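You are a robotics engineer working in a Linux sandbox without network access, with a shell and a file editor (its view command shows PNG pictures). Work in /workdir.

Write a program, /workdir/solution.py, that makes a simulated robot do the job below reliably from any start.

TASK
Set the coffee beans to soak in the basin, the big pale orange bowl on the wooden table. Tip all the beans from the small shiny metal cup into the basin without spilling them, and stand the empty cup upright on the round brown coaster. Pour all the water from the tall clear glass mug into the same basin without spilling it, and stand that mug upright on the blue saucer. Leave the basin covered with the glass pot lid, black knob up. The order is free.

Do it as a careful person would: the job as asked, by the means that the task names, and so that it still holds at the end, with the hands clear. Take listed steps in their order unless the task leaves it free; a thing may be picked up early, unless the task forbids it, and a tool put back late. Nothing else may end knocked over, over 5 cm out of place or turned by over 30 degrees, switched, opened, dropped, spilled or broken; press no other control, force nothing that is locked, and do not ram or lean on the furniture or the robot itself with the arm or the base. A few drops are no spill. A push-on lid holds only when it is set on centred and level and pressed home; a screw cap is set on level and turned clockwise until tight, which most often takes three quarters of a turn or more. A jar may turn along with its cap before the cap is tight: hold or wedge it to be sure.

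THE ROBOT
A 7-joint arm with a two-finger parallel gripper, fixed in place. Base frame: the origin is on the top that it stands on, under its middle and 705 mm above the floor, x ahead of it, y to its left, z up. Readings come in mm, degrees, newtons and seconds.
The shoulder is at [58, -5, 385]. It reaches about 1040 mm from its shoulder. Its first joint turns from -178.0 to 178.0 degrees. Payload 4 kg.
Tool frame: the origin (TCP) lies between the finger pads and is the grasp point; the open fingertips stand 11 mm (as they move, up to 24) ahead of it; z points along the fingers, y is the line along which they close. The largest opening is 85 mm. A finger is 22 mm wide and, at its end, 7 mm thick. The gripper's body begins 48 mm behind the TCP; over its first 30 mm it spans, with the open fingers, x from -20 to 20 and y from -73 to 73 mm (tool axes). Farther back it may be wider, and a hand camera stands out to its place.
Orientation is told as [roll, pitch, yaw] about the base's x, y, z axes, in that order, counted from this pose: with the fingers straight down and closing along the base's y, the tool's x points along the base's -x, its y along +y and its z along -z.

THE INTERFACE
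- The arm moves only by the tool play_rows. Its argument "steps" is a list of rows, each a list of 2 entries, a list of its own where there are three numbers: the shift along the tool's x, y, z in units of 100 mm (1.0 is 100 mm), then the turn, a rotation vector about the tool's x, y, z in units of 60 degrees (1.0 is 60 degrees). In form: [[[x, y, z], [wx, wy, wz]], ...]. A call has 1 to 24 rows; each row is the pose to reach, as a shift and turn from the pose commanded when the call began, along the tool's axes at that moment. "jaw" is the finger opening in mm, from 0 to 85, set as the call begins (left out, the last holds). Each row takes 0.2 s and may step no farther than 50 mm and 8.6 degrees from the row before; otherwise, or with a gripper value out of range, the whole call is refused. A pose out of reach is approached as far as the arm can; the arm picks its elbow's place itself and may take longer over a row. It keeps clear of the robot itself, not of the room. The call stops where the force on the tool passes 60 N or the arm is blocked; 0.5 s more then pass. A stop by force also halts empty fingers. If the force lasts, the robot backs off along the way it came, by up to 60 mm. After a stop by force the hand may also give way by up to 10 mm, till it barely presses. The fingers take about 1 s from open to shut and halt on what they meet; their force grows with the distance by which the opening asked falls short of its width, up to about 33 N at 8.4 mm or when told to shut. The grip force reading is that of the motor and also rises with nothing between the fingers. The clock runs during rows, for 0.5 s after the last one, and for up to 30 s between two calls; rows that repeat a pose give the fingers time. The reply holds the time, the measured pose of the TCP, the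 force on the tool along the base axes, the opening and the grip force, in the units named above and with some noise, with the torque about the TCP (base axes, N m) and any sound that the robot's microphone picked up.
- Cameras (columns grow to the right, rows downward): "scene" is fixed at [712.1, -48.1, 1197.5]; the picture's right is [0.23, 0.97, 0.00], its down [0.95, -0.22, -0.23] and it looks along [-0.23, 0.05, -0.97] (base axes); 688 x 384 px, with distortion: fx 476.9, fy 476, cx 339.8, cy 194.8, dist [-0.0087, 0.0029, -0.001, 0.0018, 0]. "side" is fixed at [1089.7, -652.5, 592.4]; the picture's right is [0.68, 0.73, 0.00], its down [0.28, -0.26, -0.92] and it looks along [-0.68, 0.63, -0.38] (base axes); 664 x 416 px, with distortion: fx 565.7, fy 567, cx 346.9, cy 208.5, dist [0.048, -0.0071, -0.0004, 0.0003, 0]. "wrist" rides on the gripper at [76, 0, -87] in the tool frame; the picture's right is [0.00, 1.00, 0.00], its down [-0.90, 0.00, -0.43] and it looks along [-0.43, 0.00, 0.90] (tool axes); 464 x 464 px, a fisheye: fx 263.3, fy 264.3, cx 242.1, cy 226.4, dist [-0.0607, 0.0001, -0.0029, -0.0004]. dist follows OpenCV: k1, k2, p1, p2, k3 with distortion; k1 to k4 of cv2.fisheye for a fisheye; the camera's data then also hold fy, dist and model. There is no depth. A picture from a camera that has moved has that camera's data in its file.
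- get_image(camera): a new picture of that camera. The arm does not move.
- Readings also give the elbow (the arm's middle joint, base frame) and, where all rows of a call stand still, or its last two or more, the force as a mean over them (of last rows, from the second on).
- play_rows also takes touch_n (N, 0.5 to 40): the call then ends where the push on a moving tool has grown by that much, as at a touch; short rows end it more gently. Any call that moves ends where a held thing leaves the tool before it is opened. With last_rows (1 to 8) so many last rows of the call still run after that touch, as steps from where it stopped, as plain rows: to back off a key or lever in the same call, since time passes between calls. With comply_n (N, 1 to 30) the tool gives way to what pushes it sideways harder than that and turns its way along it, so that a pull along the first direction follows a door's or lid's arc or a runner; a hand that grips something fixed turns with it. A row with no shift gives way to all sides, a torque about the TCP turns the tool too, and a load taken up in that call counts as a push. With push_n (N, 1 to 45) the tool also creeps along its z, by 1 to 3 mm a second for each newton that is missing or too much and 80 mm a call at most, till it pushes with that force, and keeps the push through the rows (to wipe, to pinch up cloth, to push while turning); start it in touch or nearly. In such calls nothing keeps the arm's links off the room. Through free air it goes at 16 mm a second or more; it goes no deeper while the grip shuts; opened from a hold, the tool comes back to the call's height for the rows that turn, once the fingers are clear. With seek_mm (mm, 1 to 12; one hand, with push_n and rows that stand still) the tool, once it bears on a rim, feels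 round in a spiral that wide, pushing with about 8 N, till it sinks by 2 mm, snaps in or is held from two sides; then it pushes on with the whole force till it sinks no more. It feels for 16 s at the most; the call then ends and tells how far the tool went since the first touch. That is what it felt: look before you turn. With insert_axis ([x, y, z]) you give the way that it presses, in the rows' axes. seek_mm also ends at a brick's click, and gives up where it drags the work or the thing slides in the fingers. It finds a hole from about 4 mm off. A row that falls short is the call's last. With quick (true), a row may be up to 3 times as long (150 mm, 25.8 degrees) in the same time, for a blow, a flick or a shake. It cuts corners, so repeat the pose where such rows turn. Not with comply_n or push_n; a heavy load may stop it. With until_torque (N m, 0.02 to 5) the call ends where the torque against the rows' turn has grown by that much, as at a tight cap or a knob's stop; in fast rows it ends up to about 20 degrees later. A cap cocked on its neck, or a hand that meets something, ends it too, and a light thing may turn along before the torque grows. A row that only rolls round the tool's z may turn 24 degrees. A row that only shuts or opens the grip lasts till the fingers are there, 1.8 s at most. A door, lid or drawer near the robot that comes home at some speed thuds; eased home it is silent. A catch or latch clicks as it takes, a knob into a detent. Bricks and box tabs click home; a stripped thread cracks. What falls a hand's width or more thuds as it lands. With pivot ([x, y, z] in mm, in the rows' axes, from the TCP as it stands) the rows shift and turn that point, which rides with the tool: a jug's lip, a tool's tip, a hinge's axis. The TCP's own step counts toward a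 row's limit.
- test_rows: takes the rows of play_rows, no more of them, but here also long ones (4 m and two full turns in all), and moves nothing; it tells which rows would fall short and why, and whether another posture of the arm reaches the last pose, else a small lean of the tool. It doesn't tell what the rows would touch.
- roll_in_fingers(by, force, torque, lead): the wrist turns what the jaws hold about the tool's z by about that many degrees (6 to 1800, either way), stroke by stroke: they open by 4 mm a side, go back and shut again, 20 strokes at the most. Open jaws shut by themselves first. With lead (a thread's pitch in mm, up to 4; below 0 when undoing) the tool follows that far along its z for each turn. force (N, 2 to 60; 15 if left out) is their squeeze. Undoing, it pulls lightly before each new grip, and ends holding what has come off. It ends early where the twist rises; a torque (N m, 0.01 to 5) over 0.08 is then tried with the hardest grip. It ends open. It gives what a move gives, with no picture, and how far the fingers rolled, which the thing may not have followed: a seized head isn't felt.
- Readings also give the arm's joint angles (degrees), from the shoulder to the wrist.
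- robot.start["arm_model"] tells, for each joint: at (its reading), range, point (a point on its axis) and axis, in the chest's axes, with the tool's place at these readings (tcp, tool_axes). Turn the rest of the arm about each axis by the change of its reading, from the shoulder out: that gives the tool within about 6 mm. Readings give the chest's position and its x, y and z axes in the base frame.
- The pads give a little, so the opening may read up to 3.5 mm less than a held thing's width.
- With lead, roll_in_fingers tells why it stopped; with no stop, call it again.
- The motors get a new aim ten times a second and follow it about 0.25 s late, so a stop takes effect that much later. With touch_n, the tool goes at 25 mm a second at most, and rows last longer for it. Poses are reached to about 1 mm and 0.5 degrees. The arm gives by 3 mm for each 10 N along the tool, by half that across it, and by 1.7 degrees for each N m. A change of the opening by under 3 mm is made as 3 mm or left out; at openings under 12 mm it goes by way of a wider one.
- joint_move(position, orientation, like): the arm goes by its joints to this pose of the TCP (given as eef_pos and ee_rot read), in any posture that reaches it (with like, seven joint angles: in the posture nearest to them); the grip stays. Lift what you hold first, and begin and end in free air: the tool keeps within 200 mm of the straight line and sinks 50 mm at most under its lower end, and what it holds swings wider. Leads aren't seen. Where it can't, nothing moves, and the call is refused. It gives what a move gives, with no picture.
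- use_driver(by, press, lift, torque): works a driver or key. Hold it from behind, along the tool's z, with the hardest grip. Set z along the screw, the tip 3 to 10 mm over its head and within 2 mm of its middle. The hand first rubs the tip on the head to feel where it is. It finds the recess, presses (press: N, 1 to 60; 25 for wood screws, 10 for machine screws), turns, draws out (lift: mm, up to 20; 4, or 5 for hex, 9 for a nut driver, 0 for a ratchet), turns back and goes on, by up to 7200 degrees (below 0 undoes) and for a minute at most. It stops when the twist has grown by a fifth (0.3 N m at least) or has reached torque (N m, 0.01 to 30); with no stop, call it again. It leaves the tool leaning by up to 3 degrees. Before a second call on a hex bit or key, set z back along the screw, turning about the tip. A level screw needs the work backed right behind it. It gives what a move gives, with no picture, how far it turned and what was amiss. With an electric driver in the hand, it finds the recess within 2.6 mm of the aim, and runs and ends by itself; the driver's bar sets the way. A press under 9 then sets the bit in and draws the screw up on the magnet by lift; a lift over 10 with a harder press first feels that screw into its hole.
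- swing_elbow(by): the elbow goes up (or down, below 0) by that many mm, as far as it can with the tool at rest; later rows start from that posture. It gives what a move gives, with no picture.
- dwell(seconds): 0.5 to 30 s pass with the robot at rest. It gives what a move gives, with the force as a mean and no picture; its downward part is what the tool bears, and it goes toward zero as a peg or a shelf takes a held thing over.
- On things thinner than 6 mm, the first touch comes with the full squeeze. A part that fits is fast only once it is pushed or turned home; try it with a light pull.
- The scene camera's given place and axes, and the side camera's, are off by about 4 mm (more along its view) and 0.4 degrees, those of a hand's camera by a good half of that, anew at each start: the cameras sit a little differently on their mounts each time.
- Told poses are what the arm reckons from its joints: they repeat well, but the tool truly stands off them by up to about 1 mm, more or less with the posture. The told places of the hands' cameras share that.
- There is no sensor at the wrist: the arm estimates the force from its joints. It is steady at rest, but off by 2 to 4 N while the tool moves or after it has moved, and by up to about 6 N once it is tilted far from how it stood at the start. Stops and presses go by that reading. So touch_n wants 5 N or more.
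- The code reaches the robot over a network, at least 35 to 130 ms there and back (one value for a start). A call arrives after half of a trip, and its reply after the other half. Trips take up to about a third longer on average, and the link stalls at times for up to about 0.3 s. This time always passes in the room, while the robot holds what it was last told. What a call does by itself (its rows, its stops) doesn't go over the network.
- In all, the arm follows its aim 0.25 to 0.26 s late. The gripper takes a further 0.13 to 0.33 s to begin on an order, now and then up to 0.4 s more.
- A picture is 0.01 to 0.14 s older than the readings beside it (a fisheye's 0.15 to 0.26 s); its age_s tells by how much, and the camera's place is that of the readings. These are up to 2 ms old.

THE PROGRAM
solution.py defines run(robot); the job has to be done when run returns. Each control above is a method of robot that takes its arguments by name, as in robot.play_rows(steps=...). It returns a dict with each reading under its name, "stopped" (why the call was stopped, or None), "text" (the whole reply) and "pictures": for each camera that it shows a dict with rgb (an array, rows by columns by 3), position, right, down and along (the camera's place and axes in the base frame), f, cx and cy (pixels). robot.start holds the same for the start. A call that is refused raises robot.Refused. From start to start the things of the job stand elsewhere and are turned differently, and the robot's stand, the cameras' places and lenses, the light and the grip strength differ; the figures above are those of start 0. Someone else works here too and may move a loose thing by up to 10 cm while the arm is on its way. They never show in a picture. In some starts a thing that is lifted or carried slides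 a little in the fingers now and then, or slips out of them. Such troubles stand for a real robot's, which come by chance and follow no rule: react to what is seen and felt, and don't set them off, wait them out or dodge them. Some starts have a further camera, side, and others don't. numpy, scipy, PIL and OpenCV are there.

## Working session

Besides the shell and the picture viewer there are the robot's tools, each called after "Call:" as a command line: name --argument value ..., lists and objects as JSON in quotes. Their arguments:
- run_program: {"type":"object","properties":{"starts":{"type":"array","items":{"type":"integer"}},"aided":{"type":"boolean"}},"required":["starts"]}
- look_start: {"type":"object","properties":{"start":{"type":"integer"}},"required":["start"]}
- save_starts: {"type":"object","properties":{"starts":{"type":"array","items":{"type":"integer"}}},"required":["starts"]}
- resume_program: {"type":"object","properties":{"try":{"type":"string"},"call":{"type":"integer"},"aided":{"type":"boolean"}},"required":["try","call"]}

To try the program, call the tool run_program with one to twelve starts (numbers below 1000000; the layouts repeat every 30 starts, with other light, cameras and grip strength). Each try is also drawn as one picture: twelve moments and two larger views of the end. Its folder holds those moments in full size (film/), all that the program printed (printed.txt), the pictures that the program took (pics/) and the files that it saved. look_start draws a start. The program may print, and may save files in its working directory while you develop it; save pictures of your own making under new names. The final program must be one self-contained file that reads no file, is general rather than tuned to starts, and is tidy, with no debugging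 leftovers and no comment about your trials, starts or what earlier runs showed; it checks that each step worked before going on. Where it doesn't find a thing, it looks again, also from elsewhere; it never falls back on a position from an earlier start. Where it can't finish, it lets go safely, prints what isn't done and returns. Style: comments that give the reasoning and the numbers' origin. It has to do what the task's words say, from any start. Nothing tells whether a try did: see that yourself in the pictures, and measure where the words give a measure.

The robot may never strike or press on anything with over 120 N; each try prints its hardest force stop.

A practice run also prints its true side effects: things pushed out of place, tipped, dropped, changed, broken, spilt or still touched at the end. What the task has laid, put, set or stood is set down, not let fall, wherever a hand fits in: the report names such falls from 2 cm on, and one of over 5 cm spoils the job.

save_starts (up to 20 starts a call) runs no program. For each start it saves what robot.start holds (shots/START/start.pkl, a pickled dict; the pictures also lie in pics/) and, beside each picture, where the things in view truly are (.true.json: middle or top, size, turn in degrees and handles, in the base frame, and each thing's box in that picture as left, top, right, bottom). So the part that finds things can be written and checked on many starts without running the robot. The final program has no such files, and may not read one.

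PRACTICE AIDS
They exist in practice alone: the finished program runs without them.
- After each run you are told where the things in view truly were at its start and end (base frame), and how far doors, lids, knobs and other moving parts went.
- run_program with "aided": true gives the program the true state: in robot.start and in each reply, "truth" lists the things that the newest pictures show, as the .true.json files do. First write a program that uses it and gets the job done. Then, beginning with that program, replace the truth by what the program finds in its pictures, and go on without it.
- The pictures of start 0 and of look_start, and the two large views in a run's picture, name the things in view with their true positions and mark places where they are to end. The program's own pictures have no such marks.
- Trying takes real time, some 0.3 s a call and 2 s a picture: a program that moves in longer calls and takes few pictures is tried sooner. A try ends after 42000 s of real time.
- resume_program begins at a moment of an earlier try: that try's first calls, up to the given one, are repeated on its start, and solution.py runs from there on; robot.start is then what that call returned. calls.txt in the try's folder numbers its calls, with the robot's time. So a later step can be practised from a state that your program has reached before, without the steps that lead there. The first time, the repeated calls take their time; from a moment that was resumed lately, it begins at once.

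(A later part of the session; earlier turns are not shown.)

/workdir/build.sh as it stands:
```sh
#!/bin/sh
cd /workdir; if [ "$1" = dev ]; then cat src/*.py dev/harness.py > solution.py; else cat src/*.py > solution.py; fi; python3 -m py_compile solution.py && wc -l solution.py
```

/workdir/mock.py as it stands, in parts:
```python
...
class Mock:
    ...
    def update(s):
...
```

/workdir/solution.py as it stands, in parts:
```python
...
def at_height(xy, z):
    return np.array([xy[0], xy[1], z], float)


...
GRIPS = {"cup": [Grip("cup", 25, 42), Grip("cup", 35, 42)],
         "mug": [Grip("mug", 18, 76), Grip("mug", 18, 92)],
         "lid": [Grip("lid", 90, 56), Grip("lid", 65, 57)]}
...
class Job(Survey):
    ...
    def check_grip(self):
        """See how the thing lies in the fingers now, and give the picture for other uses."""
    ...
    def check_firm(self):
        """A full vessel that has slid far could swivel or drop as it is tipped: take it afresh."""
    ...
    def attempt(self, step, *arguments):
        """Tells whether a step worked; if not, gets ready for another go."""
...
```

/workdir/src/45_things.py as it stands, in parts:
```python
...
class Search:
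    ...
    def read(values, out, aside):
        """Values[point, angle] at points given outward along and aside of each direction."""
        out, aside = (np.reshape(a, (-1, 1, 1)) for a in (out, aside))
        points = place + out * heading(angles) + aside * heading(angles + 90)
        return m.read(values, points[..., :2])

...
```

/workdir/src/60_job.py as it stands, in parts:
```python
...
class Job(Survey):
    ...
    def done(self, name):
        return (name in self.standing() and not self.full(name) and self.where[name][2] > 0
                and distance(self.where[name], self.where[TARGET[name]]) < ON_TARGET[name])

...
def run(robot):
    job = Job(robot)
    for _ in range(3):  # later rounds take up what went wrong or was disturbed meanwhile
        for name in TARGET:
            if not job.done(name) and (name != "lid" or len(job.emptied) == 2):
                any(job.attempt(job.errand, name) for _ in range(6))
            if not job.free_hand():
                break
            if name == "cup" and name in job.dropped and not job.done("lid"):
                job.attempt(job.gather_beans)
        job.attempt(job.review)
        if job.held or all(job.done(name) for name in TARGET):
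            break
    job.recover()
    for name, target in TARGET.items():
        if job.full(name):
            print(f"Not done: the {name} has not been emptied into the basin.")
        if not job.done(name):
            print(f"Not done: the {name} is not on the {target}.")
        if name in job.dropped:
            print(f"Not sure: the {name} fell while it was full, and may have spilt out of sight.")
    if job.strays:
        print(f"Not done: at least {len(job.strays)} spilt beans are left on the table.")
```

View /workdir/v/t.png

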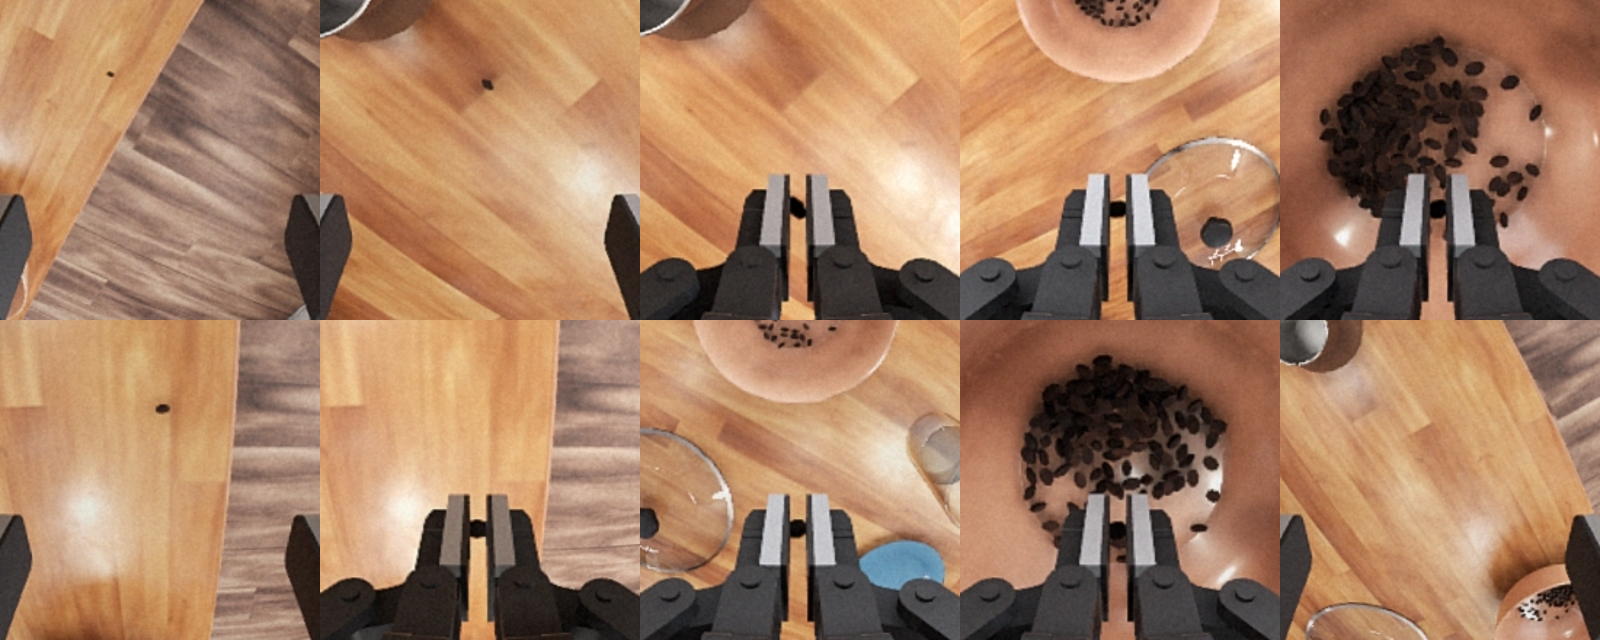

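```bash
cd /workdir && python3 - <<'E'
def sub(path, old, new):
    s=open(path).read(); assert s.count(old)==1,(path,old,s.count(old)); open(path,'w').write(s.replace(old,new))
J='src/60_job.py'
sub(J,'''if name == "cup" and name in job.dropped and not job.done("lid"):''','''if name == "cup" and name in job.dropped and job.done(name) and not job.done("lid"):''')
sub(J,'''f"Not done: at least {len(job.strays)} spilt beans are left on the table."''','''f"Not done: spilt beans are left on the table ({len(job.strays)} seen)."''')
E
./build.sh dev; grep -l -E "has slid|fell short|not yet empty|met something over" runs/*/printed.txt | xargs grep -H "^Setback" | cut -c1-150 | grep -v "no way to grasp\|not found" | head -50
```

```text
1878 solution.py
runs/013_start56/printed.txt:Setback: a move fell short (stopped in row 6: the held thing left the tool; the commanded pose is now the measured one).
runs/013_start61/printed.txt:Setback: the mug has been moved.
runs/013_start61/printed.txt:Setback: the mug is not yet empty.
runs/013_start64/printed.txt:Setback: the mug has slid in the fingers.
runs/013_start64/printed.txt:Setback: a move fell short (stopped in row 4: the held thing left the tool; the commanded pose is now the measured one).
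runs/013_start64/printed.txt:Setback: the mug stands well after all.
runs/013_start64/printed.txt:Setback: the mug stands well after all.
runs/013_start7/printed.txt:Setback: a move fell short (stopped in row 5: the held thing left the tool; the commanded pose is now the measured one).
runs/014_start56/printed.txt:Setback: a move fell short (stopped in row 15: the held thing left the tool; the commanded pose is now the measured one).
runs/015_start131/printed.txt:Setback: a move fell short (stopped in row 15: the held thing left the tool; the commanded pose is now the measured one)
runs/015_start134/printed.txt:Setback: a move fell short (stopped in row 7: the held thing left the tool; the commanded pose is now the measured one).
runs/015_start136/printed.txt:Setback: a move fell short (stopped in row 11: the held thing left the tool; the commanded pose is now the measured one)
runs/015_start139/printed.txt:Setback: a move fell short (stopped in row 10: the held thing left the tool; the commanded pose is now the measured one)
runs/016_start304/printed.txt:Setback: a move fell short (stopped in row 6: the held thing left the tool; the commanded pose is now the measured one).
runs/016_start304/printed.txt:Setback: a move fell short (stopped in row 6: the held thing left the tool; the commanded pose is now the measured one).
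runs/016_start304/printed.txt:Setback: the lid met something over the basin.
runs/016_start322/printed.txt:Setback: the mug has slid in the fingers.
runs/017_start304/printed.txt:Setback: the lid has been moved.
runs/017_start304/printed.txt:Setback: the lid met something over the basin.
runs/019_start4/printed.txt:Setback: a move fell short (the held thing left the tool; the commanded pose is now the measured one).
runs/020_start26/printed.txt:Setback: a move fell short (the held thing left the tool; the commanded pose is now the measured one).
runs/020_start26/printed.txt:Setback: the lying cup's mouth is not at this end.
runs/021_start448/printed.txt:Setback: the mug has slid in the fingers.
runs/021_start454/printed.txt:Setback: the mug has slid in the fingers.
runs/021_start464/printed.txt:Setback: the mug has slid in the fingers.
runs/021_start464/printed.txt:Setback: the mug has slid in the fingers.
runs/024_start504/printed.txt:Setback: a move fell short (stopped in row 7: the held thing left the tool; the commanded pose is now the measured one).
```

```bash
cd /workdir && grep -c "development harness" solution.py && grep -n "DEV" src/*.py; tail -5 solution.py
```

```text
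1
_run=run
def run(robot):
    global PROXY
    PROXY=Proxy(robot); t=time.time(); _run(PROXY)
    print('END sim',PROXY.t,'calls',PROXY.n,'real',round(time.time()-t),'cpu',round(time.process_time()))
```

Call:
run_program --starts '[531,448,464,64]' --aided true

```text
start 531: the program ran to its end; ended at 250 s after 102 calls; force stops 0; side effects: none; picture: runs/029_start531/film.png
truly, at the start (base frame, mm): cup of coffee beans middle [513.0, 42.0, 35.0], turned -143.0 degrees; popcorn bowl middle [458.0, -390.0, 43.0], turned 169.0 degrees; cork coaster middle [388.0, 82.0, 3.0], turned 39.0 degrees; glass mug middle [418.0, -629.0, 75.0], turned -53.0 degrees; saucer middle [212.0, -696.0, 8.0], turned -50.0 degrees; glass pot lid middle [150.0, -350.0, 28.0], turned -90.0 degrees
truly, at the end (base frame, mm): cup of coffee beans middle [390.0, 82.0, 41.0], turned 163.0 degrees; popcorn bowl middle [458.0, -390.0, 43.0], turned 169.0 degrees; cork coaster middle [388.0, 82.0, 3.0], turned 39.0 degrees; glass mug middle [210.0, -715.0, 80.0], turned -101.0 degrees; saucer middle [212.0, -696.0, 8.0], turned -50.0 degrees; glass pot lid middle [459.0, -392.0, 114.0], turned -90.0 degrees
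truly, parts that move: coffee mill drawer slides from 0 (shut) to 75 (open) mm: 0 at the start, 0 to 0 on the way, 0 at the end; coffee mill crank turns from 0 (shut) to 360 (open) degrees: 0 at the start, 0 to 0 on the way, 0 at the end
] F[-0.4 -2.  -3.2] gap 76.0 31.5 rel [16.2 -8.9 -1.6] tilt 0 / 0 stopped in row 17: the force on the tool changed by as much as was asked; the commanded po 
    [75] 202.3 play_ let_go [ 213.4 -697.    81.6] F[-0.1 -2.1 -1.4] gap 85.0 0.2  
    [76] 204.6 play_ put_on_target [ 192.1 -618.7  108.2] F[-0.3 -2.  -2.5] gap 85.0 0.0  
  search saucer locate put_on_target score 0.89 off [ 0.1 -1.2] err [ 1.8 -2.1]
    [78] 208.1 play_ put_on_target [ 210.8 -685.4  218.8] F[ 1.7 -3.1 -1.1] gap 85.0 0.0  
  search mug locate put_on_target score 0.91 off [2.3 3.1] err [2.3 2.1]
  GRASP [(0.6, 'lid', 65, 57, None, 45), (0.6, 'lid', 65, 57, None, 60)]
    [81] 213.1 joint <genexpr> [ 161.  -589.6  496.9] F[ 0.7 -1.2 -1.8] gap 85.0 0.1  
    [82] 216.7 joint <genexpr> [ 114.8 -389.2  124.6] F[ 1.6 -0.7 -1.8] gap 85.0 0.0  
  search lid locate grasp score 0.88 off [-0.9  1.9] err [ 1.4 -0.1]
    [84] 218.2 play_ grasp [ 127.1 -375.4  134.4] F[ 1.9 -0.9 -3.1] gap 85.0 0.1  
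  search lid check_still_there grasp score 0.89 off [-0.9  0.5] err [1.8 0.6]
    [86] 222.7 play_ close_on [ 152.7 -349.7   56.3] F[ 1.2 -1.2 -0.7] gap 85.0 0.0  
    [87] 225.7 play_ close_on [ 152.2 -349.    56.3] F[1.  0.6 0.5] gap 41.3 33.7  
  shifts [-3.   1.4  4.4] [-2.7 -9.5  0. ]
    [88] 229.9 play_ pick_up [ 153.  -350.9  178. ] F[ 0.3  1.2 -6.4] gap 41.3 33.7 rel [ -3.   -0.1 -31. ] tilt 1 / 0  
    [91] 233.4 play_ carry_over [ 462.2 -388.3  178.3] F[ 1.4 -0.9 -5.5] gap 41.3 33.6 rel [ -2.8  -1.  -30.3] tilt 1 / 0  
  search basin locate confirm score 0.66 off [-2.5 -2.2] err [1.7 0.4]
    [93] 235.1 play_ come_down [ 461.1 -389.7  172.9] F[ 2.3 -0.7 -2.5] gap 41.3 33.3 rel [ -3.2  -0.3 -29.9] tilt 1 / 0  
    [95] 239.2 play_ touch_down [ 460.6 -389.6  144.8] F[ 3.5 -1.  -2.7] gap 41.3 33.6 rel [ -2.7  -0.9 -30.8] tilt 0 / 1 stopped in row 17: the force on the tool changed by as much as was asked; the commanded po 
    [96] 241.8 play_ let_go [ 460.3 -389.7  144.3] F[ 3.1  1.2 -1. ] gap 84.6 0.0  
    [97] 244.0 play_ put_on_target [ 435.2 -414.7  221.7] F[ 1.3  1.4 -2.5] gap 84.6 0.1  
    [98] 245.4 play_ put_on_target [ 423.5 -426.9  212.9] F[ 1.6  1.6 -3.4] gap 84.6 0.1  
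  search lid locate put_on_target score 0.92 off [-0.8 -2.1] err [1.1 0.7]
    [100] 249.2 joint <genexpr> [ 169.5 -669.8  318.8] F[-0.3  0.5 -1.5] gap 84.6 0.0  
  search mug locate inspect score 0.84 off [ 6.5 -1.7] err [ 7.5 -1.5]
  handle -104.0 expected -105.0 err -3
END sim 249.2 calls 102 real 1225 cpu 38

start 448: the program ran to its end; ended at 288 s after 116 calls; force stops 0; side effects: none; picture: runs/029_start448/film.png
truly, at the start (base frame, mm): cup of coffee beans middle [317.0, 9.0, 35.0], turned -119.0 degrees; popcorn bowl middle [470.0, -466.0, 43.0], turned 96.0 degrees; cork coaster middle [399.0, -141.0, 3.0], turned 45.0 degrees; glass mug middle [508.0, -659.0, 75.0], turned 119.0 degrees; saucer middle [245.0, -669.0, 8.0], turned 12.0 degrees; glass pot lid middle [150.0, -350.0, 28.0], turned -90.0 degrees
truly, at the end (base frame, mm): cup of coffee beans middle [400.0, -142.0, 41.0], turned -172.0 degrees; popcorn bowl middle [470.0, -466.0, 43.0], turned 96.0 degrees; cork coaster middle [399.0, -141.0, 3.0], turned 45.0 degrees; glass mug middle [262.0, -686.0, 80.0], turned -39.0 degrees; saucer middle [245.0, -669.0, 8.0], turned 12.0 degrees; glass pot lid middle [471.0, -465.0, 114.0], turned -105.0 degrees
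truly, parts that move: coffee mill drawer slides from 0 (shut) to 75 (open) mm: 0 at the start, 0 to 0 on the way, 0 at the end
 -683.0, 82.0] -> [262.0, -686.0, 80.0] yaw -39.0 -39.0 tilt 0
    [88] 240.2 play_ let_go [ 247.3 -667.9  101.8] F[ 2.4 -3.7  0.9] gap 85.3 0.0  
    [89] 242.3 play_ put_on_target [ 247.4 -587.3  127.5] F[ 1.7 -4.6 -0.2] gap 85.3 0.1  
  search saucer locate put_on_target score 0.88 off [-0.  -1.9] err [ 1.8 -1.2]
    [91] 244.8 play_ put_on_target [ 246.9 -655.8  224.7] F[ 0.5 -1.  -0.7] gap 85.3 0.0  
  search mug locate put_on_target score 0.86 off [ 0.3 -2.2] err [0.3 3.3]
  GRASP [(0.7, 'lid', 65, 57, None, 60), (0.7, 'lid', 65, 57, None, 60)]
    [94] 250.7 joint <genexpr> [ 247.1 -635.8  720. ] F[ 0.8 -4.6  0.1] gap 85.3 0.0  
    [95] 253.4 joint <genexpr> [ 278.6 -606.4  366.8] F[-0.3 -2.6  0.4] gap 85.3 0.1  
    [96] 256.1 joint <genexpr> [ 125.2 -394.   125. ] F[-0.2 -1.   0.3] gap 85.3 0.1  
  search lid locate grasp score 0.93 off [-2.9 -1.1] err [-0.9  0. ]
    [98] 257.4 play_ grasp [ 133.  -380.4  133.8] F[-0.2 -1.4 -0.8] gap 85.3 0.0  
  search lid check_still_there grasp score 0.93 off [-0.1  0. ] err [-0.3  0.2]
    [100] 261.7 play_ close_on [ 149.5 -350.7   57. ] F[-0.3  0.1  0.6] gap 85.3 0.2  
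    [101] 264.8 play_ close_on [ 149.5 -350.7   56.8] F[ 0.7 -0.1  2.1] gap 41.5 31.0  
  shifts [-0.8  0.9  0.5] [6.7 6.1 0. ]
    [102] 269.0 play_ pick_up [ 149.6 -350.1  178.7] F[ 0.3  0.2 -4.7] gap 41.5 31.4 rel [  0.2  -0.2 -28.7] tilt 0 / 0  
    [105] 272.5 play_ carry_over [ 472.3 -465.9  175.5] F[-0.8  0.  -3.2] gap 41.5 30.7 rel [  0.5   0.6 -28.5] tilt 1 / 0  
  search basin locate confirm score 0.76 off [-2.3  1.9] err [-0.7  0.8]
    [107] 273.9 play_ come_down [ 469.8 -465.6  173.6] F[ 0.2  0.3 -3.2] gap 41.5 30.7 rel [  0.5   0.2 -28.6] tilt 0 / 0  
    [109] 278.0 play_ touch_down [ 469.9 -465.7  143. ] F[ 0.   0.3 -2. ] gap 41.5 31.0 rel [  0.6   0.5 -29. ] tilt 0 / 0 stopped in row 17: the force on the tool changed by as much as was asked; the commanded po 
    [110] 280.9 play_ let_go [ 470.3 -465.7  143.2] F[0.2 0.4 0.5] gap 84.7 0.2  
    [111] 283.1 play_ put_on_target [ 443.8 -491.7  220.2] F[ 0.   0.6 -1.3] gap 84.7 0.0  
    [112] 284.2 play_ put_on_target [ 434.2 -501.8  211.1] F[0.8 0.6 1.9] gap 84.7 0.2  
  search lid locate put_on_target score 0.93 off [-0.7 -0.3] err [-1.9 -0.7]
    [114] 287.5 joint <genexpr> [ 203.2 -648.1  319.5] F[ 0.3  0.5 -0.8] gap 84.7 0.0  
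  search mug locate inspect score 0.80 off [-3.7 -2.6] err [-1.9 -3.1]
  handle -36.0 expected -50.0 err 3
END sim 287.5 calls 116 real 1182 cpu 43

start 464: the program ran to its end; ended at 259 s after 109 calls; force stops 0; side effects: none; picture: runs/029_start464/film.png
truly, at the start (base frame, mm): cup of coffee beans middle [397.0, -211.0, 35.0], turned -14.0 degrees; popcorn bowl middle [478.0, -372.0, 43.0], turned -174.0 degrees; cork coaster middle [432.0, 74.0, 3.0], turned -24.0 degrees; glass mug middle [461.0, -570.0, 75.0], turned -114.0 degrees; saucer middle [77.0, -705.0, 8.0], turned -48.0 degrees; glass pot lid middle [150.0, -350.0, 28.0], turned -90.0 degrees
truly, at the end (base frame, mm): cup of coffee beans middle [433.0, 76.0, 41.0], turned -14.0 degrees; popcorn bowl middle [478.0, -372.0, 43.0], turned -174.0 degrees; cork coaster middle [432.0, 74.0, 3.0], turned -24.0 degrees; glass mug middle [64.0, -716.0, 80.0], turned -139.0 degrees; saucer middle [77.0, -705.0, 8.0], turned -48.0 degrees; glass pot lid middle [476.0, -372.0, 114.0], turned -90.0 degrees
truly, parts that move: coffee mill crank turns from 0 (shut) to 360 (open) degrees: 0 at the start, 0 to 0 on the way, 0 at the end; coffee mill drawer slides from 0 (shut) to 75 (open) mm: 0 at the start, 0 to 0 on the way, 0 at the end
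0.8] gap 77.2 22.2 rel [ 11.9 -13.8 -16.5] tilt 0 / 0 stopped in row 17: the force on the tool changed by as much as was asked; the commanded po 
    [82] 214.9 play_ let_go [  77.5 -704.2   96.6] F[-0.3 -4.1  2.2] gap 85.2 0.1  
    [83] 217.2 play_ put_on_target [  77.3 -623.4  123.5] F[-0.2 -5.5 -0.2] gap 85.2 0.0  
  search saucer locate put_on_target score 0.88 off [-0.2 -1. ] err [0.8 0.2]
    [85] 219.8 play_ put_on_target [  77.2 -692.1  218.9] F[ 0.1 -3.5  1.1] gap 85.2 0.1  
  search mug locate put_on_target score 0.92 off [1.9 4.2] err [1.1 3.6]
  GRASP [(0.6, 'lid', 65, 57, None, 45), (0.6, 'lid', 65, 57, None, 60)]
    [88] 224.1 joint <genexpr> [ 149.9 -590.6  499.7] F[-0.7 -4.5  2. ] gap 85.2 0.0  
    [89] 227.0 joint <genexpr> [ 113.2 -390.   124.9] F[ 0.3  1.3 -1. ] gap 85.2 0.0  
  search lid locate grasp score 0.91 off [-2.6  3.4] err [-2.6  0.3]
    [91] 228.5 play_ grasp [ 122.2 -374.6  134.1] F[-0.8  0.7 -1.4] gap 85.2 0.1  
  search lid check_still_there grasp score 0.91 off [-0.6  0.5] err [-2.3  1.2]
    [93] 232.9 play_ close_on [ 149.1 -349.9   56.7] F[ 0.   1.  -1.3] gap 85.2 0.0  
    [94] 236.2 play_ close_on [ 148.2 -349.1   56.8] F[-0.9  1.   0.8] gap 41.2 21.6  
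  shifts [-1.1  0.9  1.2] [-2.9 -1.8  0. ]
    [95] 240.4 play_ pick_up [ 148.7 -349.5  178.2] F[ 0.1  0.7 -5.8] gap 41.2 21.7 rel [  0.6   0.1 -28.2] tilt 0 / 0  
    [98] 243.9 play_ carry_over [ 475.2 -368.7  177.4] F[-0.9  1.3 -4. ] gap 41.2 21.6 rel [ -0.4   0.  -28.4] tilt 0 / 0  
  search basin locate confirm score 0.78 off [-0.4 -2.7] err [-3.1 -0.7]
    [100] 245.4 play_ come_down [ 476.3 -372.7  173.3] F[-0.8  1.3 -4.1] gap 41.2 22.0 rel [  0.3   0.5 -28.3] tilt 0 / 0  
    [102] 249.6 play_ touch_down [ 476.  -371.8  142.8] F[-0.6  1.3 -3.2] gap 41.2 21.6 rel [  0.1  -0.1 -28.8] tilt 0 / 0 stopped in row 17: the force on the tool changed by as much as was asked; the commanded po 
    [103] 252.4 play_ let_go [ 475.7 -371.3  143.2] F[-0.8  0.9 -0.7] gap 85.2 0.0  
    [104] 254.6 play_ put_on_target [ 449.8 -397.3  220. ] F[-0.6  0.8 -2.3] gap 84.8 0.1  
    [105] 255.8 play_ put_on_target [ 438.8 -408.   211. ] F[ 0.   0.7 -0.5] gap 84.8 0.1  
  search lid locate put_on_target score 0.90 off [-2.7 -0.1] err [-3.   0.3]
    [107] 258.6 joint <genexpr> [  32.7 -675.5  319. ] F[-1.1 -1.3  0. ] gap 84.8 0.1  
  search mug locate inspect score 0.85 off [ 0.1 -6. ] err [-0.5 -4.5]
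  handle -142.0 expected -140.0 err -3
END sim 258.6 calls 109 real 1147 cpu 40

start 64: the program ran to its end; ended at 262 s after 106 calls; force stops 0; side effects: none; picture: runs/029_start64/film.png
truly, at the start (base frame, mm): cup of coffee beans middle [269.0, 522.0, 35.0], turned -172.0 degrees; popcorn bowl middle [446.0, 376.0, 43.0], turned -176.0 degrees; cork coaster middle [187.0, 770.0, 3.0], turned -174.0 degrees; glass mug middle [424.0, -79.0, 75.0], turned 25.0 degrees; saucer middle [454.0, 125.0, 8.0], turned -40.0 degrees; glass pot lid middle [150.0, 350.0, 28.0], turned -90.0 degrees
truly, at the end (base frame, mm): cup of coffee beans middle [186.0, 772.0, 41.0], turned -96.0 degrees; popcorn bowl middle [446.0, 376.0, 43.0], turned -176.0 degrees; cork coaster middle [187.0, 770.0, 3.0], turned -174.0 degrees; glass mug middle [467.0, 150.0, 80.0], turned 40.0 degrees; saucer middle [454.0, 125.0, 8.0], turned -40.0 degrees; glass pot lid middle [448.0, 376.0, 114.0], turned -90.0 degrees
truly, parts that move: coffee mill drawer slides from 0 (shut) to 75 (open) mm: 0 at the start, 0 to 0 on the way, 0 at the end; coffee mill crank turns from 0 (shut) to 360 (open) degrees: 0 at the start, 0 to 0 on the way, 0 at the end
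 the commanded po 
    [78] TRUTH mug moved during play_rows [467.0, 143.0, 84.0] -> [467.0, 150.0, 80.0] yaw 38.0 40.0 tilt 0
    [78] 209.7 play_ let_go [452.4 126.5 107.1] F[ 2.3 -2.6  2. ] gap 85.3 0.1  
    [79] 211.9 play_ put_on_target [451.9  45.  133.5] F[ 2.2 -2.   4.3] gap 85.3 0.0  
  search saucer locate put_on_target score 0.91 off [0.4 1.1] err [-1.6 -0.1]
    [81] 214.3 play_ put_on_target [452.3 112.  224.8] F[ 1.4 -1.7  1.2] gap 85.3 0.1  
  search mug locate put_on_target score 0.84 off [-0.2  9.9] err [-0.2 -3.7]
  GRASP [(0.9, 'lid', 65, 57, None, -45), (0.9, 'lid', 65, 57, None, -75)]
    [84] 223.0 joint <genexpr> [630.5 495.7 427.5] F[ 1.1 -1.5  3.1] gap 85.3 0.1  
    [85] 227.1 joint joint_leg [492.4 509.5 258.2] F[ 3.  -0.1  0.4] gap 85.3 0.0  
    [86] 231.1 joint joint_leg [110.2 388.3 124.8] F[1.4 1.  1.2] gap 85.3 0.2  
  search lid locate grasp score 0.90 off [0.7 0.8] err [-2.1  2.1]
    [88] 232.6 play_ grasp [123.1 376.9 134.6] F[ 0.   0.8 -0.8] gap 85.3 0.0  
  search lid check_still_there grasp score 0.90 off [-0.5  0.5] err [-2.2  2.3]
    [90] 237.1 play_ close_on [147.6 351.1  56.5] F[2.3 0.8 1.7] gap 85.3 0.1  
    [91] 240.1 play_ close_on [147.8 351.9  56.8] F[-0.3  0.4  1.9] gap 41.0 28.4  
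  shifts [-0.   1.4  0.4] [ 6.9 10.5  0. ]
    [92] 244.3 play_ pick_up [149.3 352.1 177.9] F[ 2.2  0.  -3.7] gap 41.0 28.1 rel [  2.6  -0.1 -28.9] tilt 1 / 0  
    [95] 247.4 play_ carry_over [443.8 376.8 178.1] F[ 0.9 -0.6 -2.9] gap 41.0 27.3 rel [  2.9   0.3 -29.1] tilt 0 / 0  
  search basin locate confirm score 0.73 off [0.1 1.9] err [-2.4  3. ]
    [97] 248.9 play_ come_down [444.4 377.9 172.6] F[ 2.   0.8 -1.9] gap 41.0 27.2 rel [  3.2   0.5 -28.6] tilt 0 / 0  
    [99] 253.1 play_ touch_down [445.6 377.7 142.8] F[ 1.8  0.4 -1.1] gap 41.0 27.9 rel [  2.2  -0.3 -28.8] tilt 0 / 0 stopped in row 17: the force on the tool changed by as much as was asked; the commanded po 
    [100] 255.7 play_ let_go [444.4 377.3 143.1] F[ 1.3 -0.4 -0.4] gap 85.3 0.1  
    [101] 257.9 play_ put_on_target [419.8 403.6 220.1] F[2.5 0.3 0.3] gap 85.3 0.0  
    [102] 259.1 play_ put_on_target [407.3 414.2 210.6] F[ 1.2  0.1 -0.1] gap 85.3 0.1  
  search lid locate put_on_target score 0.92 off [-0.4  0.3] err [-3.4  2.1]
    [104] 261.7 joint <genexpr> [451.6 186.8 319. ] F[2.  1.7 0.5] gap 85.3 0.0  
  search mug locate inspect score 0.77 off [ 1.2 -6.4] err [ 0.9 -8.5]
  handle 44.0 expected 40.0 err 4
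END sim 261.7 calls 106 real 3415 cpu 47
```

```bash
cd /workdir; grep -H "^Setback\|^Not" runs/029_*/printed.txt; echo; sed -n 1,48p runs/029_start531/printed.txt | cut -c1-190; echo; grep -n -B12 -A6 "^Setback" runs/029_start448/printed.txt | cut -c1-190 | head -50
```

```text
  search saucer seek_missing survey score 0.98 off [ 155.5 -686.5] err [3.5 9.5]
  search lid seek_missing survey score 0.88 off [  94.9 -342.4] err [4.9 7.6]
  search cup seek_missing survey score 0.96 off [457.8  50.3] err [4.8 8.3]
  search basin seek_missing survey score 0.94 off [ 399.3 -381.5] err [1.3 8.5]
  search coaster seek_missing survey score 0.41 off [334.1  85.7] err [6.1 3.6]
  search mug seek_missing survey score 0.71 off [ 344.9 -598.8] err [-1.4 14.6]
    [2] 8.2 joint <genexpr> [ 476.2 -139.1  558.4] F[ 1.3 -1.1 -0.3] gap 85.0 0.1  
    [3] 12.4 joint <genexpr> [ 378.6 -554.   318. ] F[ 1.8 -1.   1.3] gap 85.0 0.0  
  search mug locate inspect score 0.79 off [  6.6 -16.3] err [ 5.2 -1.7]
  handle -54.0 expected None err -1
    [5] 14.0 play_ rise [ 378.7 -553.7  341.9] F[ 0.2 -1.5 -2.1] gap 85.0 0.1  
    [6] 18.2 play_ views [ 676.3 -165.1  340.1] F[ 0.7  1.9 -0.1] gap 85.0 0.1  
  search coaster seek_missing survey score 0.89 off [332.   89.1] err [4.  7.1]
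  GRASP [(4.4, 'cup', 35, 42, None, -60), (4.4, 'cup', 35, 42, None, -45)]
    [8] 32.3 joint <genexpr> [511.6  60.4 134.7] F[ 0.9 -2.4 -2.1] gap 85.0 0.1  
  search cup locate grasp score 0.98 off [-2.7 -9.8] err [ 2.1 -1.5]
    [10] 34.1 play_ grasp [479.8 101.1  90.1] F[ 2.2 -3.2 -0.4] gap 85.0 0.0  
  search cup check_still_there grasp score 0.97 off [ 1.5 -1.9] err [ 3.6 -3.2]
    [12] 38.5 play_ close_on [515.2  41.   42.3] F[ 2.  -0.6 -2. ] gap 85.0 0.1  
    [13] 41.3 play_ close_on [515.5  41.1  42.6] F[ 1.1 -0.8 -1.8] gap 61.6 33.4  
  fit [ 3.  -1.4 -4.4  0.2] dip 35 height 42 ahead 0
  shifts [-3.   1.4  4.4] [-2.7 -9.5  0. ]
    [15] 47.3 play_ pick_up [515.1  40.5 162.8] F[ 2.1 -0.6 -2.7] gap 61.6 33.9 rel [-1.3  0.7 -7.8] tilt 0 / 0  
  fit [ 0.   0.   0.4 -0.5] dip 35 height 42 ahead 0
    [18] 52.2 play_ pour [ 494.4 -351.5  163.6] F[ 0.9 -2.4 -2.3] gap 60.8 32.0 rel [-0.8  0.1 -6.6] tilt 1 / 0  
    [19] 54.8 play_ confirm [ 509.7 -338.3  193.9] F[-1.2 -1.3 -2.7] gap 60.8 31.6 rel [-1.1  0.7 -6.6] tilt 45 / 45  
  fit [-1.5 -0.6 -2.   0. ] dip 35 height 42 ahead 0
  search basin locate confirm score 0.90 off [0.6 1.1] err [-0.8  0.1]
    [21] 58.5 play_ confirm [ 494.3 -351.1  163.2] F[-1.  -3.8 -3.3] gap 60.8 31.9 rel [-0.6  0.4 -6.2] tilt 0 / 0  
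    [22] 62.1 play_ pour [ 504.7 -344.2  171.7] F[-1.  -1.2 -3.2] gap 60.8 31.7 rel [-1.8  0.1 -6.3] tilt 51 / 50  
  fit [-1.5  0.  -1.2  0.4] dip 35 height 42 ahead 0
  search basin check_still_there pour score 0.90 off [0.  1.5] err [-0.9  0.6]
    [24] 67.4 play_ pour [ 498.8 -349.3  140. ] F[ 0.2 -0.5 -2. ] gap 60.8 31.9 rel [-1.5  0.6 -6.5] tilt 77 / 77  
    [25] 71.8 play_ pour [ 489.2 -358.7  137.7] F[ 2.2  1.4 -3.4] gap 60.8 31.8 rel [-1.9 -0.6 -6.6] tilt 103 / 103  
    [26] 76.2 play_ pour [ 474.6 -373.   177.3] F[ 2.9  0.8 -4.6] gap 60.8 32.4 rel [-1.9 -0.4 -6.6] tilt 130 / 130  
    [27] 78.3 dwell pour [ 474.7 -372.8  177.1] F[ 2.9  0.8 -4.6] gap 60.8 31.7 rel [-1.3 -0.3 -7.6] tilt 130 / 130  
    [29] 83.9 play_ pour [ 498.2 -350.8  165.3] F[ 0.3 -1.7 -1.6] gap 60.8 31.6 rel [-1.1 -0.  -6.3] tilt 0 / 0  
    [31] 87.9 play_ carry_over [388.5  80.2 163.6] F[ 0.9 -3.2 -1.8] gap 59.7 29.1 rel [-1.5  0.9  1.4] tilt 2 / 0  
    [32] 90.5 play_ confirm [430.  148.1 194.4] F[-1.  -1.4 -2.1] gap 59.7 28.6 rel [-1.4  0.9  0.8] tilt 43 / 45  
  fit [ 3.8 -0.6 -8.   6.1] dip 35 height 42 ahead 0
  search coaster locate confirm score 0.84 off [-1.2  0.1] err [ 0.  -2.4]
    [34] 94.1 play_ confirm [388.3  80.4 163.2] F[ 0.  -3.1  0.6] gap 59.7 28.9 rel [-1.7 -0.2  0.8] tilt 2 / 1  
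    [35] 96.1 play_ come_down [387.8  79.4  69.3] F[-0.3 -2.9 -0.3] gap 59.7 28.5 rel [-2.2  0.2  1.5] tilt 4 / 6  
  fit [ 1.5 -0.6  0.   0. ] dip 41 height 34 ahead 1
    [37] 101.2 play_ touch_down [387.5  79.   41.4] F[-0.3 -2.4  1.2] gap 59.7 28.5 rel [-1.8  0.8  1.4] tilt 4 / 6 stopped in row 16: the force on the tool changed by as much as was asked; 
    [38] 103.9 play_ let_go [387.5  79.1  41.4] F[ 0.  -2.   0.8] gap 85.0 0.0  
    [39] TRUTH cup moved during play_rows [389.0, 80.0, 43.0] -> [390.0, 82.0, 41.0] yaw 162.0 163.0 tilt 0
    [39] 106.1 play_ put_on_target [419.1 135.   97.3] F[-0.8 -3.6 -1.4] gap 85.0 0.0  
```

```bash
cd /workdir && cat > dev/resume531c.py <<'E'

_init2=Job.__init__
def _i2(self,robot):
    _init2(self,robot); self.wrist_shift=np.array([-3.,1.4,4.4]); self.scene_shift=np.array([-2.7,-9.5,0])
    self.where.update(cup=at_height(self.arm.p,0),coaster=np.array([388.,82,0]),basin=np.array([458.,-390,0]),mug=np.array([406.,-613,0]),saucer=np.array([212.,-696,0]),lid=np.array([150.,-350,0])); self.missing.clear(); self.handle=-54.
    self.held=self.taken=GRIPS['cup'][1]
Job.__init__=_i2
def _run(robot):
    job=Job(robot)
    def first(): job.check_grip(); job.check_firm()
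    job.attempt(first)
    any(job.attempt(job.errand,'cup') for _ in range(4))
    print('dropped',job.dropped)
    job.dropped.setdefault('cup',np.array([516.,40,0])); job.attempt(job.gather_beans); print('left',job.strays)
E
./build.sh dev && cat dev/resume531c.py >> solution.py && python3 -m py_compile solution.py
```

```text
1878 solution.py
```

Call:
resume_program --try "024_start531" --call 15 --aided true

```text
start 531: the program ran to its end; ended at 155 s after 47 calls; force stops 0; side effects: none; picture: runs/030_start531/film.png
truly, at the start (base frame, mm): cup of coffee beans middle [513.0, 42.0, 35.0], turned -143.0 degrees; popcorn bowl middle [458.0, -390.0, 43.0], turned 169.0 degrees; cork coaster middle [388.0, 82.0, 3.0], turned 39.0 degrees; glass mug middle [418.0, -629.0, 75.0], turned -53.0 degrees; saucer middle [212.0, -696.0, 8.0], turned -50.0 degrees; glass pot lid middle [150.0, -350.0, 28.0], turned -90.0 degrees
truly, at the end (base frame, mm): cup of coffee beans middle [389.0, 75.0, 41.0], turned 154.0 degrees; popcorn bowl middle [458.0, -390.0, 43.0], turned 169.0 degrees; cork coaster middle [388.0, 82.0, 3.0], turned 39.0 degrees; glass mug middle [418.0, -629.0, 75.0], turned -53.0 degrees; saucer middle [212.0, -696.0, 8.0], turned -50.0 degrees; glass pot lid middle [150.0, -350.0, 28.0], turned -90.0 degrees
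truly, parts that move: coffee mill drawer slides from 0 (shut) to 75 (open) mm: 0 at the start, 0 to 0 on the way, 0 at the end; coffee mill crank turns from 0 (shut) to 360 (open) degrees: 0 at the start, 0 to 0 on the way, 0 at the end
.6 -2.9 -1. ] gap 62.0 33.7 rel [-2.5  0.1 -7.2] tilt 0 / 0  
    [25] 105.3 play_ pour [ 520.  -374.3  170.7] F[-0.1 -1.7 -3.1] gap 62.0 33.1 rel [-2.5  1.  -7.4] tilt 50 / 50  
  fit [-3.  -1.1 -2.   1.2] dip 35 height 42 ahead 0
  search basin check_still_there pour score 0.89 off [3.3 2.6] err [0.8 0.4]
    [27] 110.7 play_ pour [ 511.8 -377.3  142. ] F[ 1.9 -0.9 -0.7] gap 62.0 33.6 rel [-3.   0.2 -7.4] tilt 77 / 77  
    [28] 115.1 play_ pour [ 499.2 -380.1  140. ] F[ 2.8 -1.2 -2.2] gap 62.0 33.9 rel [-2.1  0.9 -7.8] tilt 103 / 103  
    [29] 119.6 play_ pour [ 481.2 -385.6  180.1] F[ 1.3  0.2 -2.7] gap 62.0 33.7 rel [-2.9 -0.1 -7.8] tilt 130 / 130  
    [30] 121.7 dwell pour [ 481.3 -385.5  180.1] F[ 1.3  0.3 -2.7] gap 62.0 33.3 rel [-3.   0.  -7.7] tilt 130 / 130  
    [32] 127.2 play_ pour [ 510.3 -377.5  164.9] F[ 0.7 -3.  -2.6] gap 62.0 33.1 rel [-2.3  0.1 -6.9] tilt 0 / 0  
    [34] 131.5 play_ carry_over [386.5  82.2 162.3] F[-0.2 -4.4 -1.8] gap 61.6 33.0 rel [-3.1  0.7 -7.3] tilt 1 / 0  
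    [35] 134.3 play_ confirm [367.3 159.1 191.5] F[ 0.8 -3.1 -1.2] gap 60.8 29.1 rel [ 1.1  0.4 -5.2] tilt 39 / 45  
  fit [ 0.8 -0.9 -4.   4.8] dip 35 height 42 ahead 0
  search coaster locate confirm score 0.84 off [ 0.6 -2.7] err [ 0.6 -2.7]
    [37] 138.0 play_ confirm [387.4  82.  162.8] F[-1.2 -1.4 -2. ] gap 60.8 30.1 rel [ 0.8  0.8 -5.8] tilt 5 / 0  
    [38] 140.0 play_ come_down [387.7  76.6  74.7] F[ 0.4 -2.8 -1.5] gap 60.8 30.1 rel [ 0.5  0.4 -5.7] tilt 6 / 0  
  fit [ 0.8 -0.6  0.8  3.1] dip 35 height 39 ahead 3
    [40] 144.6 play_ touch_down [388.3  77.1  48.9] F[ 1.4 -4.   0.1] gap 60.8 29.7 rel [ 0.9  1.  -5.9] tilt 5 / 0 stopped in row 15: the force on the tool changed by as much as was asked; the commanded po 
    [41] TRUTH cup moved during play_rows [389.0, 76.0, 43.0] -> [389.0, 75.0, 41.0] yaw 154.0 154.0 tilt 0
    [41] 147.3 play_ let_go [388.4  77.1  48.9] F[ 1.4 -4.  -0.7] gap 85.0 0.1  
    [42] 149.5 play_ put_on_target [405.7 144.5  97.4] F[-0.5 -3.5 -1.3] gap 85.0 0.1  
  search coaster locate put_on_target score 0.88 off [-0.9  1.9] err [ 0.  -0.3]
    [44] 151.5 play_ put_on_target [392.4  91.5 144.7] F[-0.1 -0.5 -2.4] gap 85.0 0.0  
  search cup locate put_on_target score 0.94 off [ 0.9 -6.5] err [ 0.8 -1.8]
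  search cup locate_fallen_cup locate score 0.30 off [11.9 -8.2] err [11.9 -3.5]
dropped {}
    [46] 154.8 joint <genexpr> [560.4 116.1 337.2] F[-0.7 -1.8  0.2] gap 85.0 0.0  
left []
END sim 154.8 calls 47 real 269 cpu 12
```

```bash
cd /workdir && head -24 $(ls -d runs/*_start531 | tail -1)/printed.txt | cut -c1-210
```

```text
  fit [-15.8   0.   10.8   0. ] dip 35 height 42 ahead 0
    [2] 49.8 play_ come_down [515.   40.7  90.8] F[ 1.4 -1.4 -1.8] gap 62.0 33.8 rel [ -2.5   0.2 -25.8] tilt 0 / 0  
  fit [-0.4  0.  -0.3  0.1] dip 35 height 61 ahead 0
    [4] 54.8 play_ touch_down [515.5  40.4  61.2] F[ 0.2 -1.6 -0.7] gap 62.0 33.9 rel [ -3.    0.1 -26.2] tilt 0 / 0 stopped in row 17: the force on the tool changed by as much as was asked; the commanded po 
    [5] 57.5 play_ let_go [515.5  40.4  61.1] F[ 0.3 -1.7 -1. ] gap 84.6 0.0  
    [6] 60.1 play_ stand [509.2  50.6 135.6] F[-0.3  0.  -2.7] gap 84.6 0.1  
Setback: the cup has slid in the fingers.
    [7] 62.3 play_ recover [484.   94.6 184.6] F[ 0.1 -2.3 -2.4] gap 84.6 0.0  
    [8] 64.2 play_ rise [483.3  93.3 259.7] F[ 0.7 -2.8 -1. ] gap 84.6 0.2  
  GRASP [(4.4, 'cup', 35, 42, None, -45), (4.5, 'cup', 35, 42, None, -60)]
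    [10] 71.9 joint <genexpr> [491.9 231.3 231.1] F[ 2.1  0.7 -1.5] gap 84.6 0.0  
    [11] 74.2 joint <genexpr> [549.4 296.  338.5] F[ 1.1 -1.4 -3.8] gap 84.6 0.0  
    [12] 78.1 joint <genexpr> [506.3  49.1 134.5] F[ 2.4 -1.6 -0.4] gap 84.6 0.0  
  search cup locate grasp score 0.98 off [0.5 0.2] err [ 1.4 -2.2]
    [14] 79.9 play_ grasp [465.5  90.4  90.7] F[ 2.  -1.9 -1.4] gap 84.6 0.0  
  search cup check_still_there grasp score 0.97 off [ 0.8 -1.2] err [ 2.1 -3.1]
    [16] 84.3 play_ close_on [515.9  40.6  42.6] F[ 2.5  0.5 -2. ] gap 84.6 0.1  
    [17] 87.0 play_ close_on [516.   40.9  42.6] F[ 2.2  0.4 -1.3] gap 62.0 33.8  
  shifts [-3.   1.4  4.4] [-2.7 -9.5  0. ]
    [18] 91.2 play_ pick_up [514.6  41.5 163.2] F[ 2.2 -0.2 -3.6] gap 62.0 34.1 rel [-2.2 -0.1 -7.2] tilt 0 / 0  
  fit [-1.5  0.  -0.5  2.6] dip 35 height 42 ahead 0
    [21] 96.6 play_ pour [ 511.4 -374.6  163.7] F[ 0.3 -2.3 -2. ] gap 62.0 33.5 rel [-2.2 -0.  -7.7] tilt 0 / 0  
    [22] 98.7 play_ confirm [ 535.2 -314.6  194. ] F[-0.6 -1.7 -2.2] gap 62.0 33.0 rel [-2.1  0.1 -6.9] tilt 30 / 30  
  fit [-2.6 -0.6 -2.4  2.8] dip 35 height 42 ahead 0
```

```bash
cd /workdir && ./build.sh && awk 'length>100' solution.py | wc -l && grep -n -i -E "debug|DEV|harness|truth|start [0-9]|open\(" solution.py; python3 -m pyflakes solution.py 2>/dev/null; cp solution.py old/solution_031.py; cp -r src old/src_v8; diff old/solution_024.py solution.py
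```

```text
1813 solution.py
0
272a273
> PINCH = 25  # the TCP's height to pinch a bean: the shut fingertips then end 1 mm over the table
567a569,577
>     def pinches(self, bean, q):
>         """Postures from which the fingers can go straight down round a bean: (cost, posture)."""
>         way = Path(bean + np.outer((150, 90, PINCH), UP), hand_axes(AZIMUTHS[:, None], 90))
>         first, index = self.kin.postures(way.p[:, 0], way.R[:, 0])
>         if not len(first):
>             return []
>         cost = self.follow(first, way.pick(index))[1] + np.abs(first - q).max(1) / 100
>         return cheapest([(c, posture) for c, posture in zip(cost, first) if np.isfinite(c)], 4)
> 
1127a1138,1151
> def stray_beans(picture, middle, reach):
>     """Places of up to 15 beans on the bare table: black specks, 9 by 6 mm, amid even wood.
> 
>     A bean scores 0.7 or more; the wood's grain and the table's edge stay under 0.4.
>     """
>     m = Map(picture, middle, reach + 20, 3, 1)
>     ground = ndimage.grey_closing(m.light, 15)  # the table with the specks filled in
>     dark, variance = ground - m.light, m.mean(ground**2, 0, 16) - m.mean(ground, 0, 16) ** 2
>     wood = (variance < 0.15**2) & (m.mean(m.blue, 8, 16) < -0.4) & (m.mean(m.green, 8, 16) > -0.08)
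>     wood &= (distance(m.xy, middle) < reach) & ndimage.binary_erosion(m.clear, iterations=4)
>     score = (m.mean(dark, 0, 2) - 2 * m.mean(dark, 8, 16)) * wood
>     return [at_height(xy, 0) for peak, xy in m.peaks(score, 15, apart=8) if peak > 0.5]
> 
> 
1325a1350,1356
>     def beans_near(self, place, reach):
>         """Beans that lie on the table round a place, seen from where the hand is."""
>         picture = self.wrist_picture()
>         picture.hide(cylinder_points((x, y), radius + 4, (0, top))
>                      for x, y, radius, top in self.planner.posts(self.missing))
>         return stray_beans(picture, place, reach)
> 
1343a1375,1376
>         self.dropped = {}  # name -> where a vessel has slipped out while it was full
>         self.strays = []  # the spilt beans that were last seen on the table
1391c1424
<         now, then = self.held, self.taken
---
>         now, then, arm = self.held, self.taken, self.arm
1394,1395c1427,1432
<             self.recover()
<             self.put_back()
---
>             if distance(arm.p, self.where[now.name]) < 5:  # just lifted, so straight down again
>                 self.stand(self.where[now.name], bearing(arm.R))
>             else:
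>                 self.recover()
>             if self.held:
>                 self.put_back()
1552a1590,1593
>     def stand(self, place, az):
>         self.come_down(place, az)
>         self.arm.go(self.let_go(place, az), speed=100)
> 
1564,1565c1605
<                 self.come_down(place, az)
<                 arm.go(self.let_go(place, az), speed=100)
---
>                 self.stand(place, az)
1650a1691,1731
>     def fetch_bean(self, bean):
>         """Pinch a bean off the table, and let it go in the basin at the height of the rim."""
>         arm, planner = self.arm, self.planner
>         if not any(arm.travel(posture) for _, posture in planner.pinches(bean, arm.q)):
>             raise Setback("there is no way to a spilt bean")
>         # A speck on something taller than a bean would show elsewhere from this second view.
>         seen = self.beans_near(bean, 12)
>         if not seen:
>             raise Setback("a spilt bean is not where it was")
>         above, pinch = arm.here, Path(at_height(seen[0], PINCH), arm.R)
>         arm.jaw(26)
>         arm.go(Path(pinch.p + 50 * UP, pinch.R), speed=80)
>         arm.move(pinch, speed=20, touch_n=6)
>         arm.jaw(5)  # just under a bean's width: any tighter, it is squeezed out
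>         arm.go(above, speed=60)
>         if self.beans_near(seen[0], 5):  # it is too small to show in the opening or the force
>             raise Setback("the fingers missed a spilt bean")
>         if not (self.hover(self.where["basin"]) and self.locate("basin", self.wrist_picture())):
>             raise self.lost("basin")
>         above = arm.here
>         way = (above + Path(planner.seat("basin"), arm.R)).split(4)
>         if np.isinf(planner.follow(arm.q, way, ["basin"])[1][0]):
>             raise Setback("there is no way into the basin")
>         arm.go(way, speed=100)
>         arm.jaw(26)
>         arm.go(above)
>         arm.jaw(85)
> 
>     def gather_beans(self):
>         """Beans may jump out of a cup that falls; the last of three looks tells what is left."""
>         place = at_height(self.dropped["cup"], 0)
>         for looks_left in (2, 1, 0):
>             if not self.hover(place):
>                 raise Setback("there is no way to look for spilt beans")
>             self.strays = self.beans_near(place, 240)  # as far as the camera sees from there
>             if not self.strays or not looks_left:
>                 return
>             for bean in self.strays:
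>                 self.survey({"basin"})
>                 self.attempt(self.fetch_bean, bean)
> 
1659a1741,1742
>             if self.full(name):
>                 self.dropped[name] = self.where[name]
1668c1751
<         arm.rise(260)
---
>         arm.rise(CARRY + self.held.height + 10 if self.held else 260)
1715a1799,1800
>             if name == "cup" and name in job.dropped and job.done(name) and not job.done("lid"):
>                 job.attempt(job.gather_beans)
1724a1810,1813
>         if name in job.dropped:
>             print(f"Not sure: the {name} fell while it was full, and may have spilt out of sight.")
>     if job.strays:
>         print(f"Not done: spilt beans are left on the table ({len(job.strays)} seen).")
```

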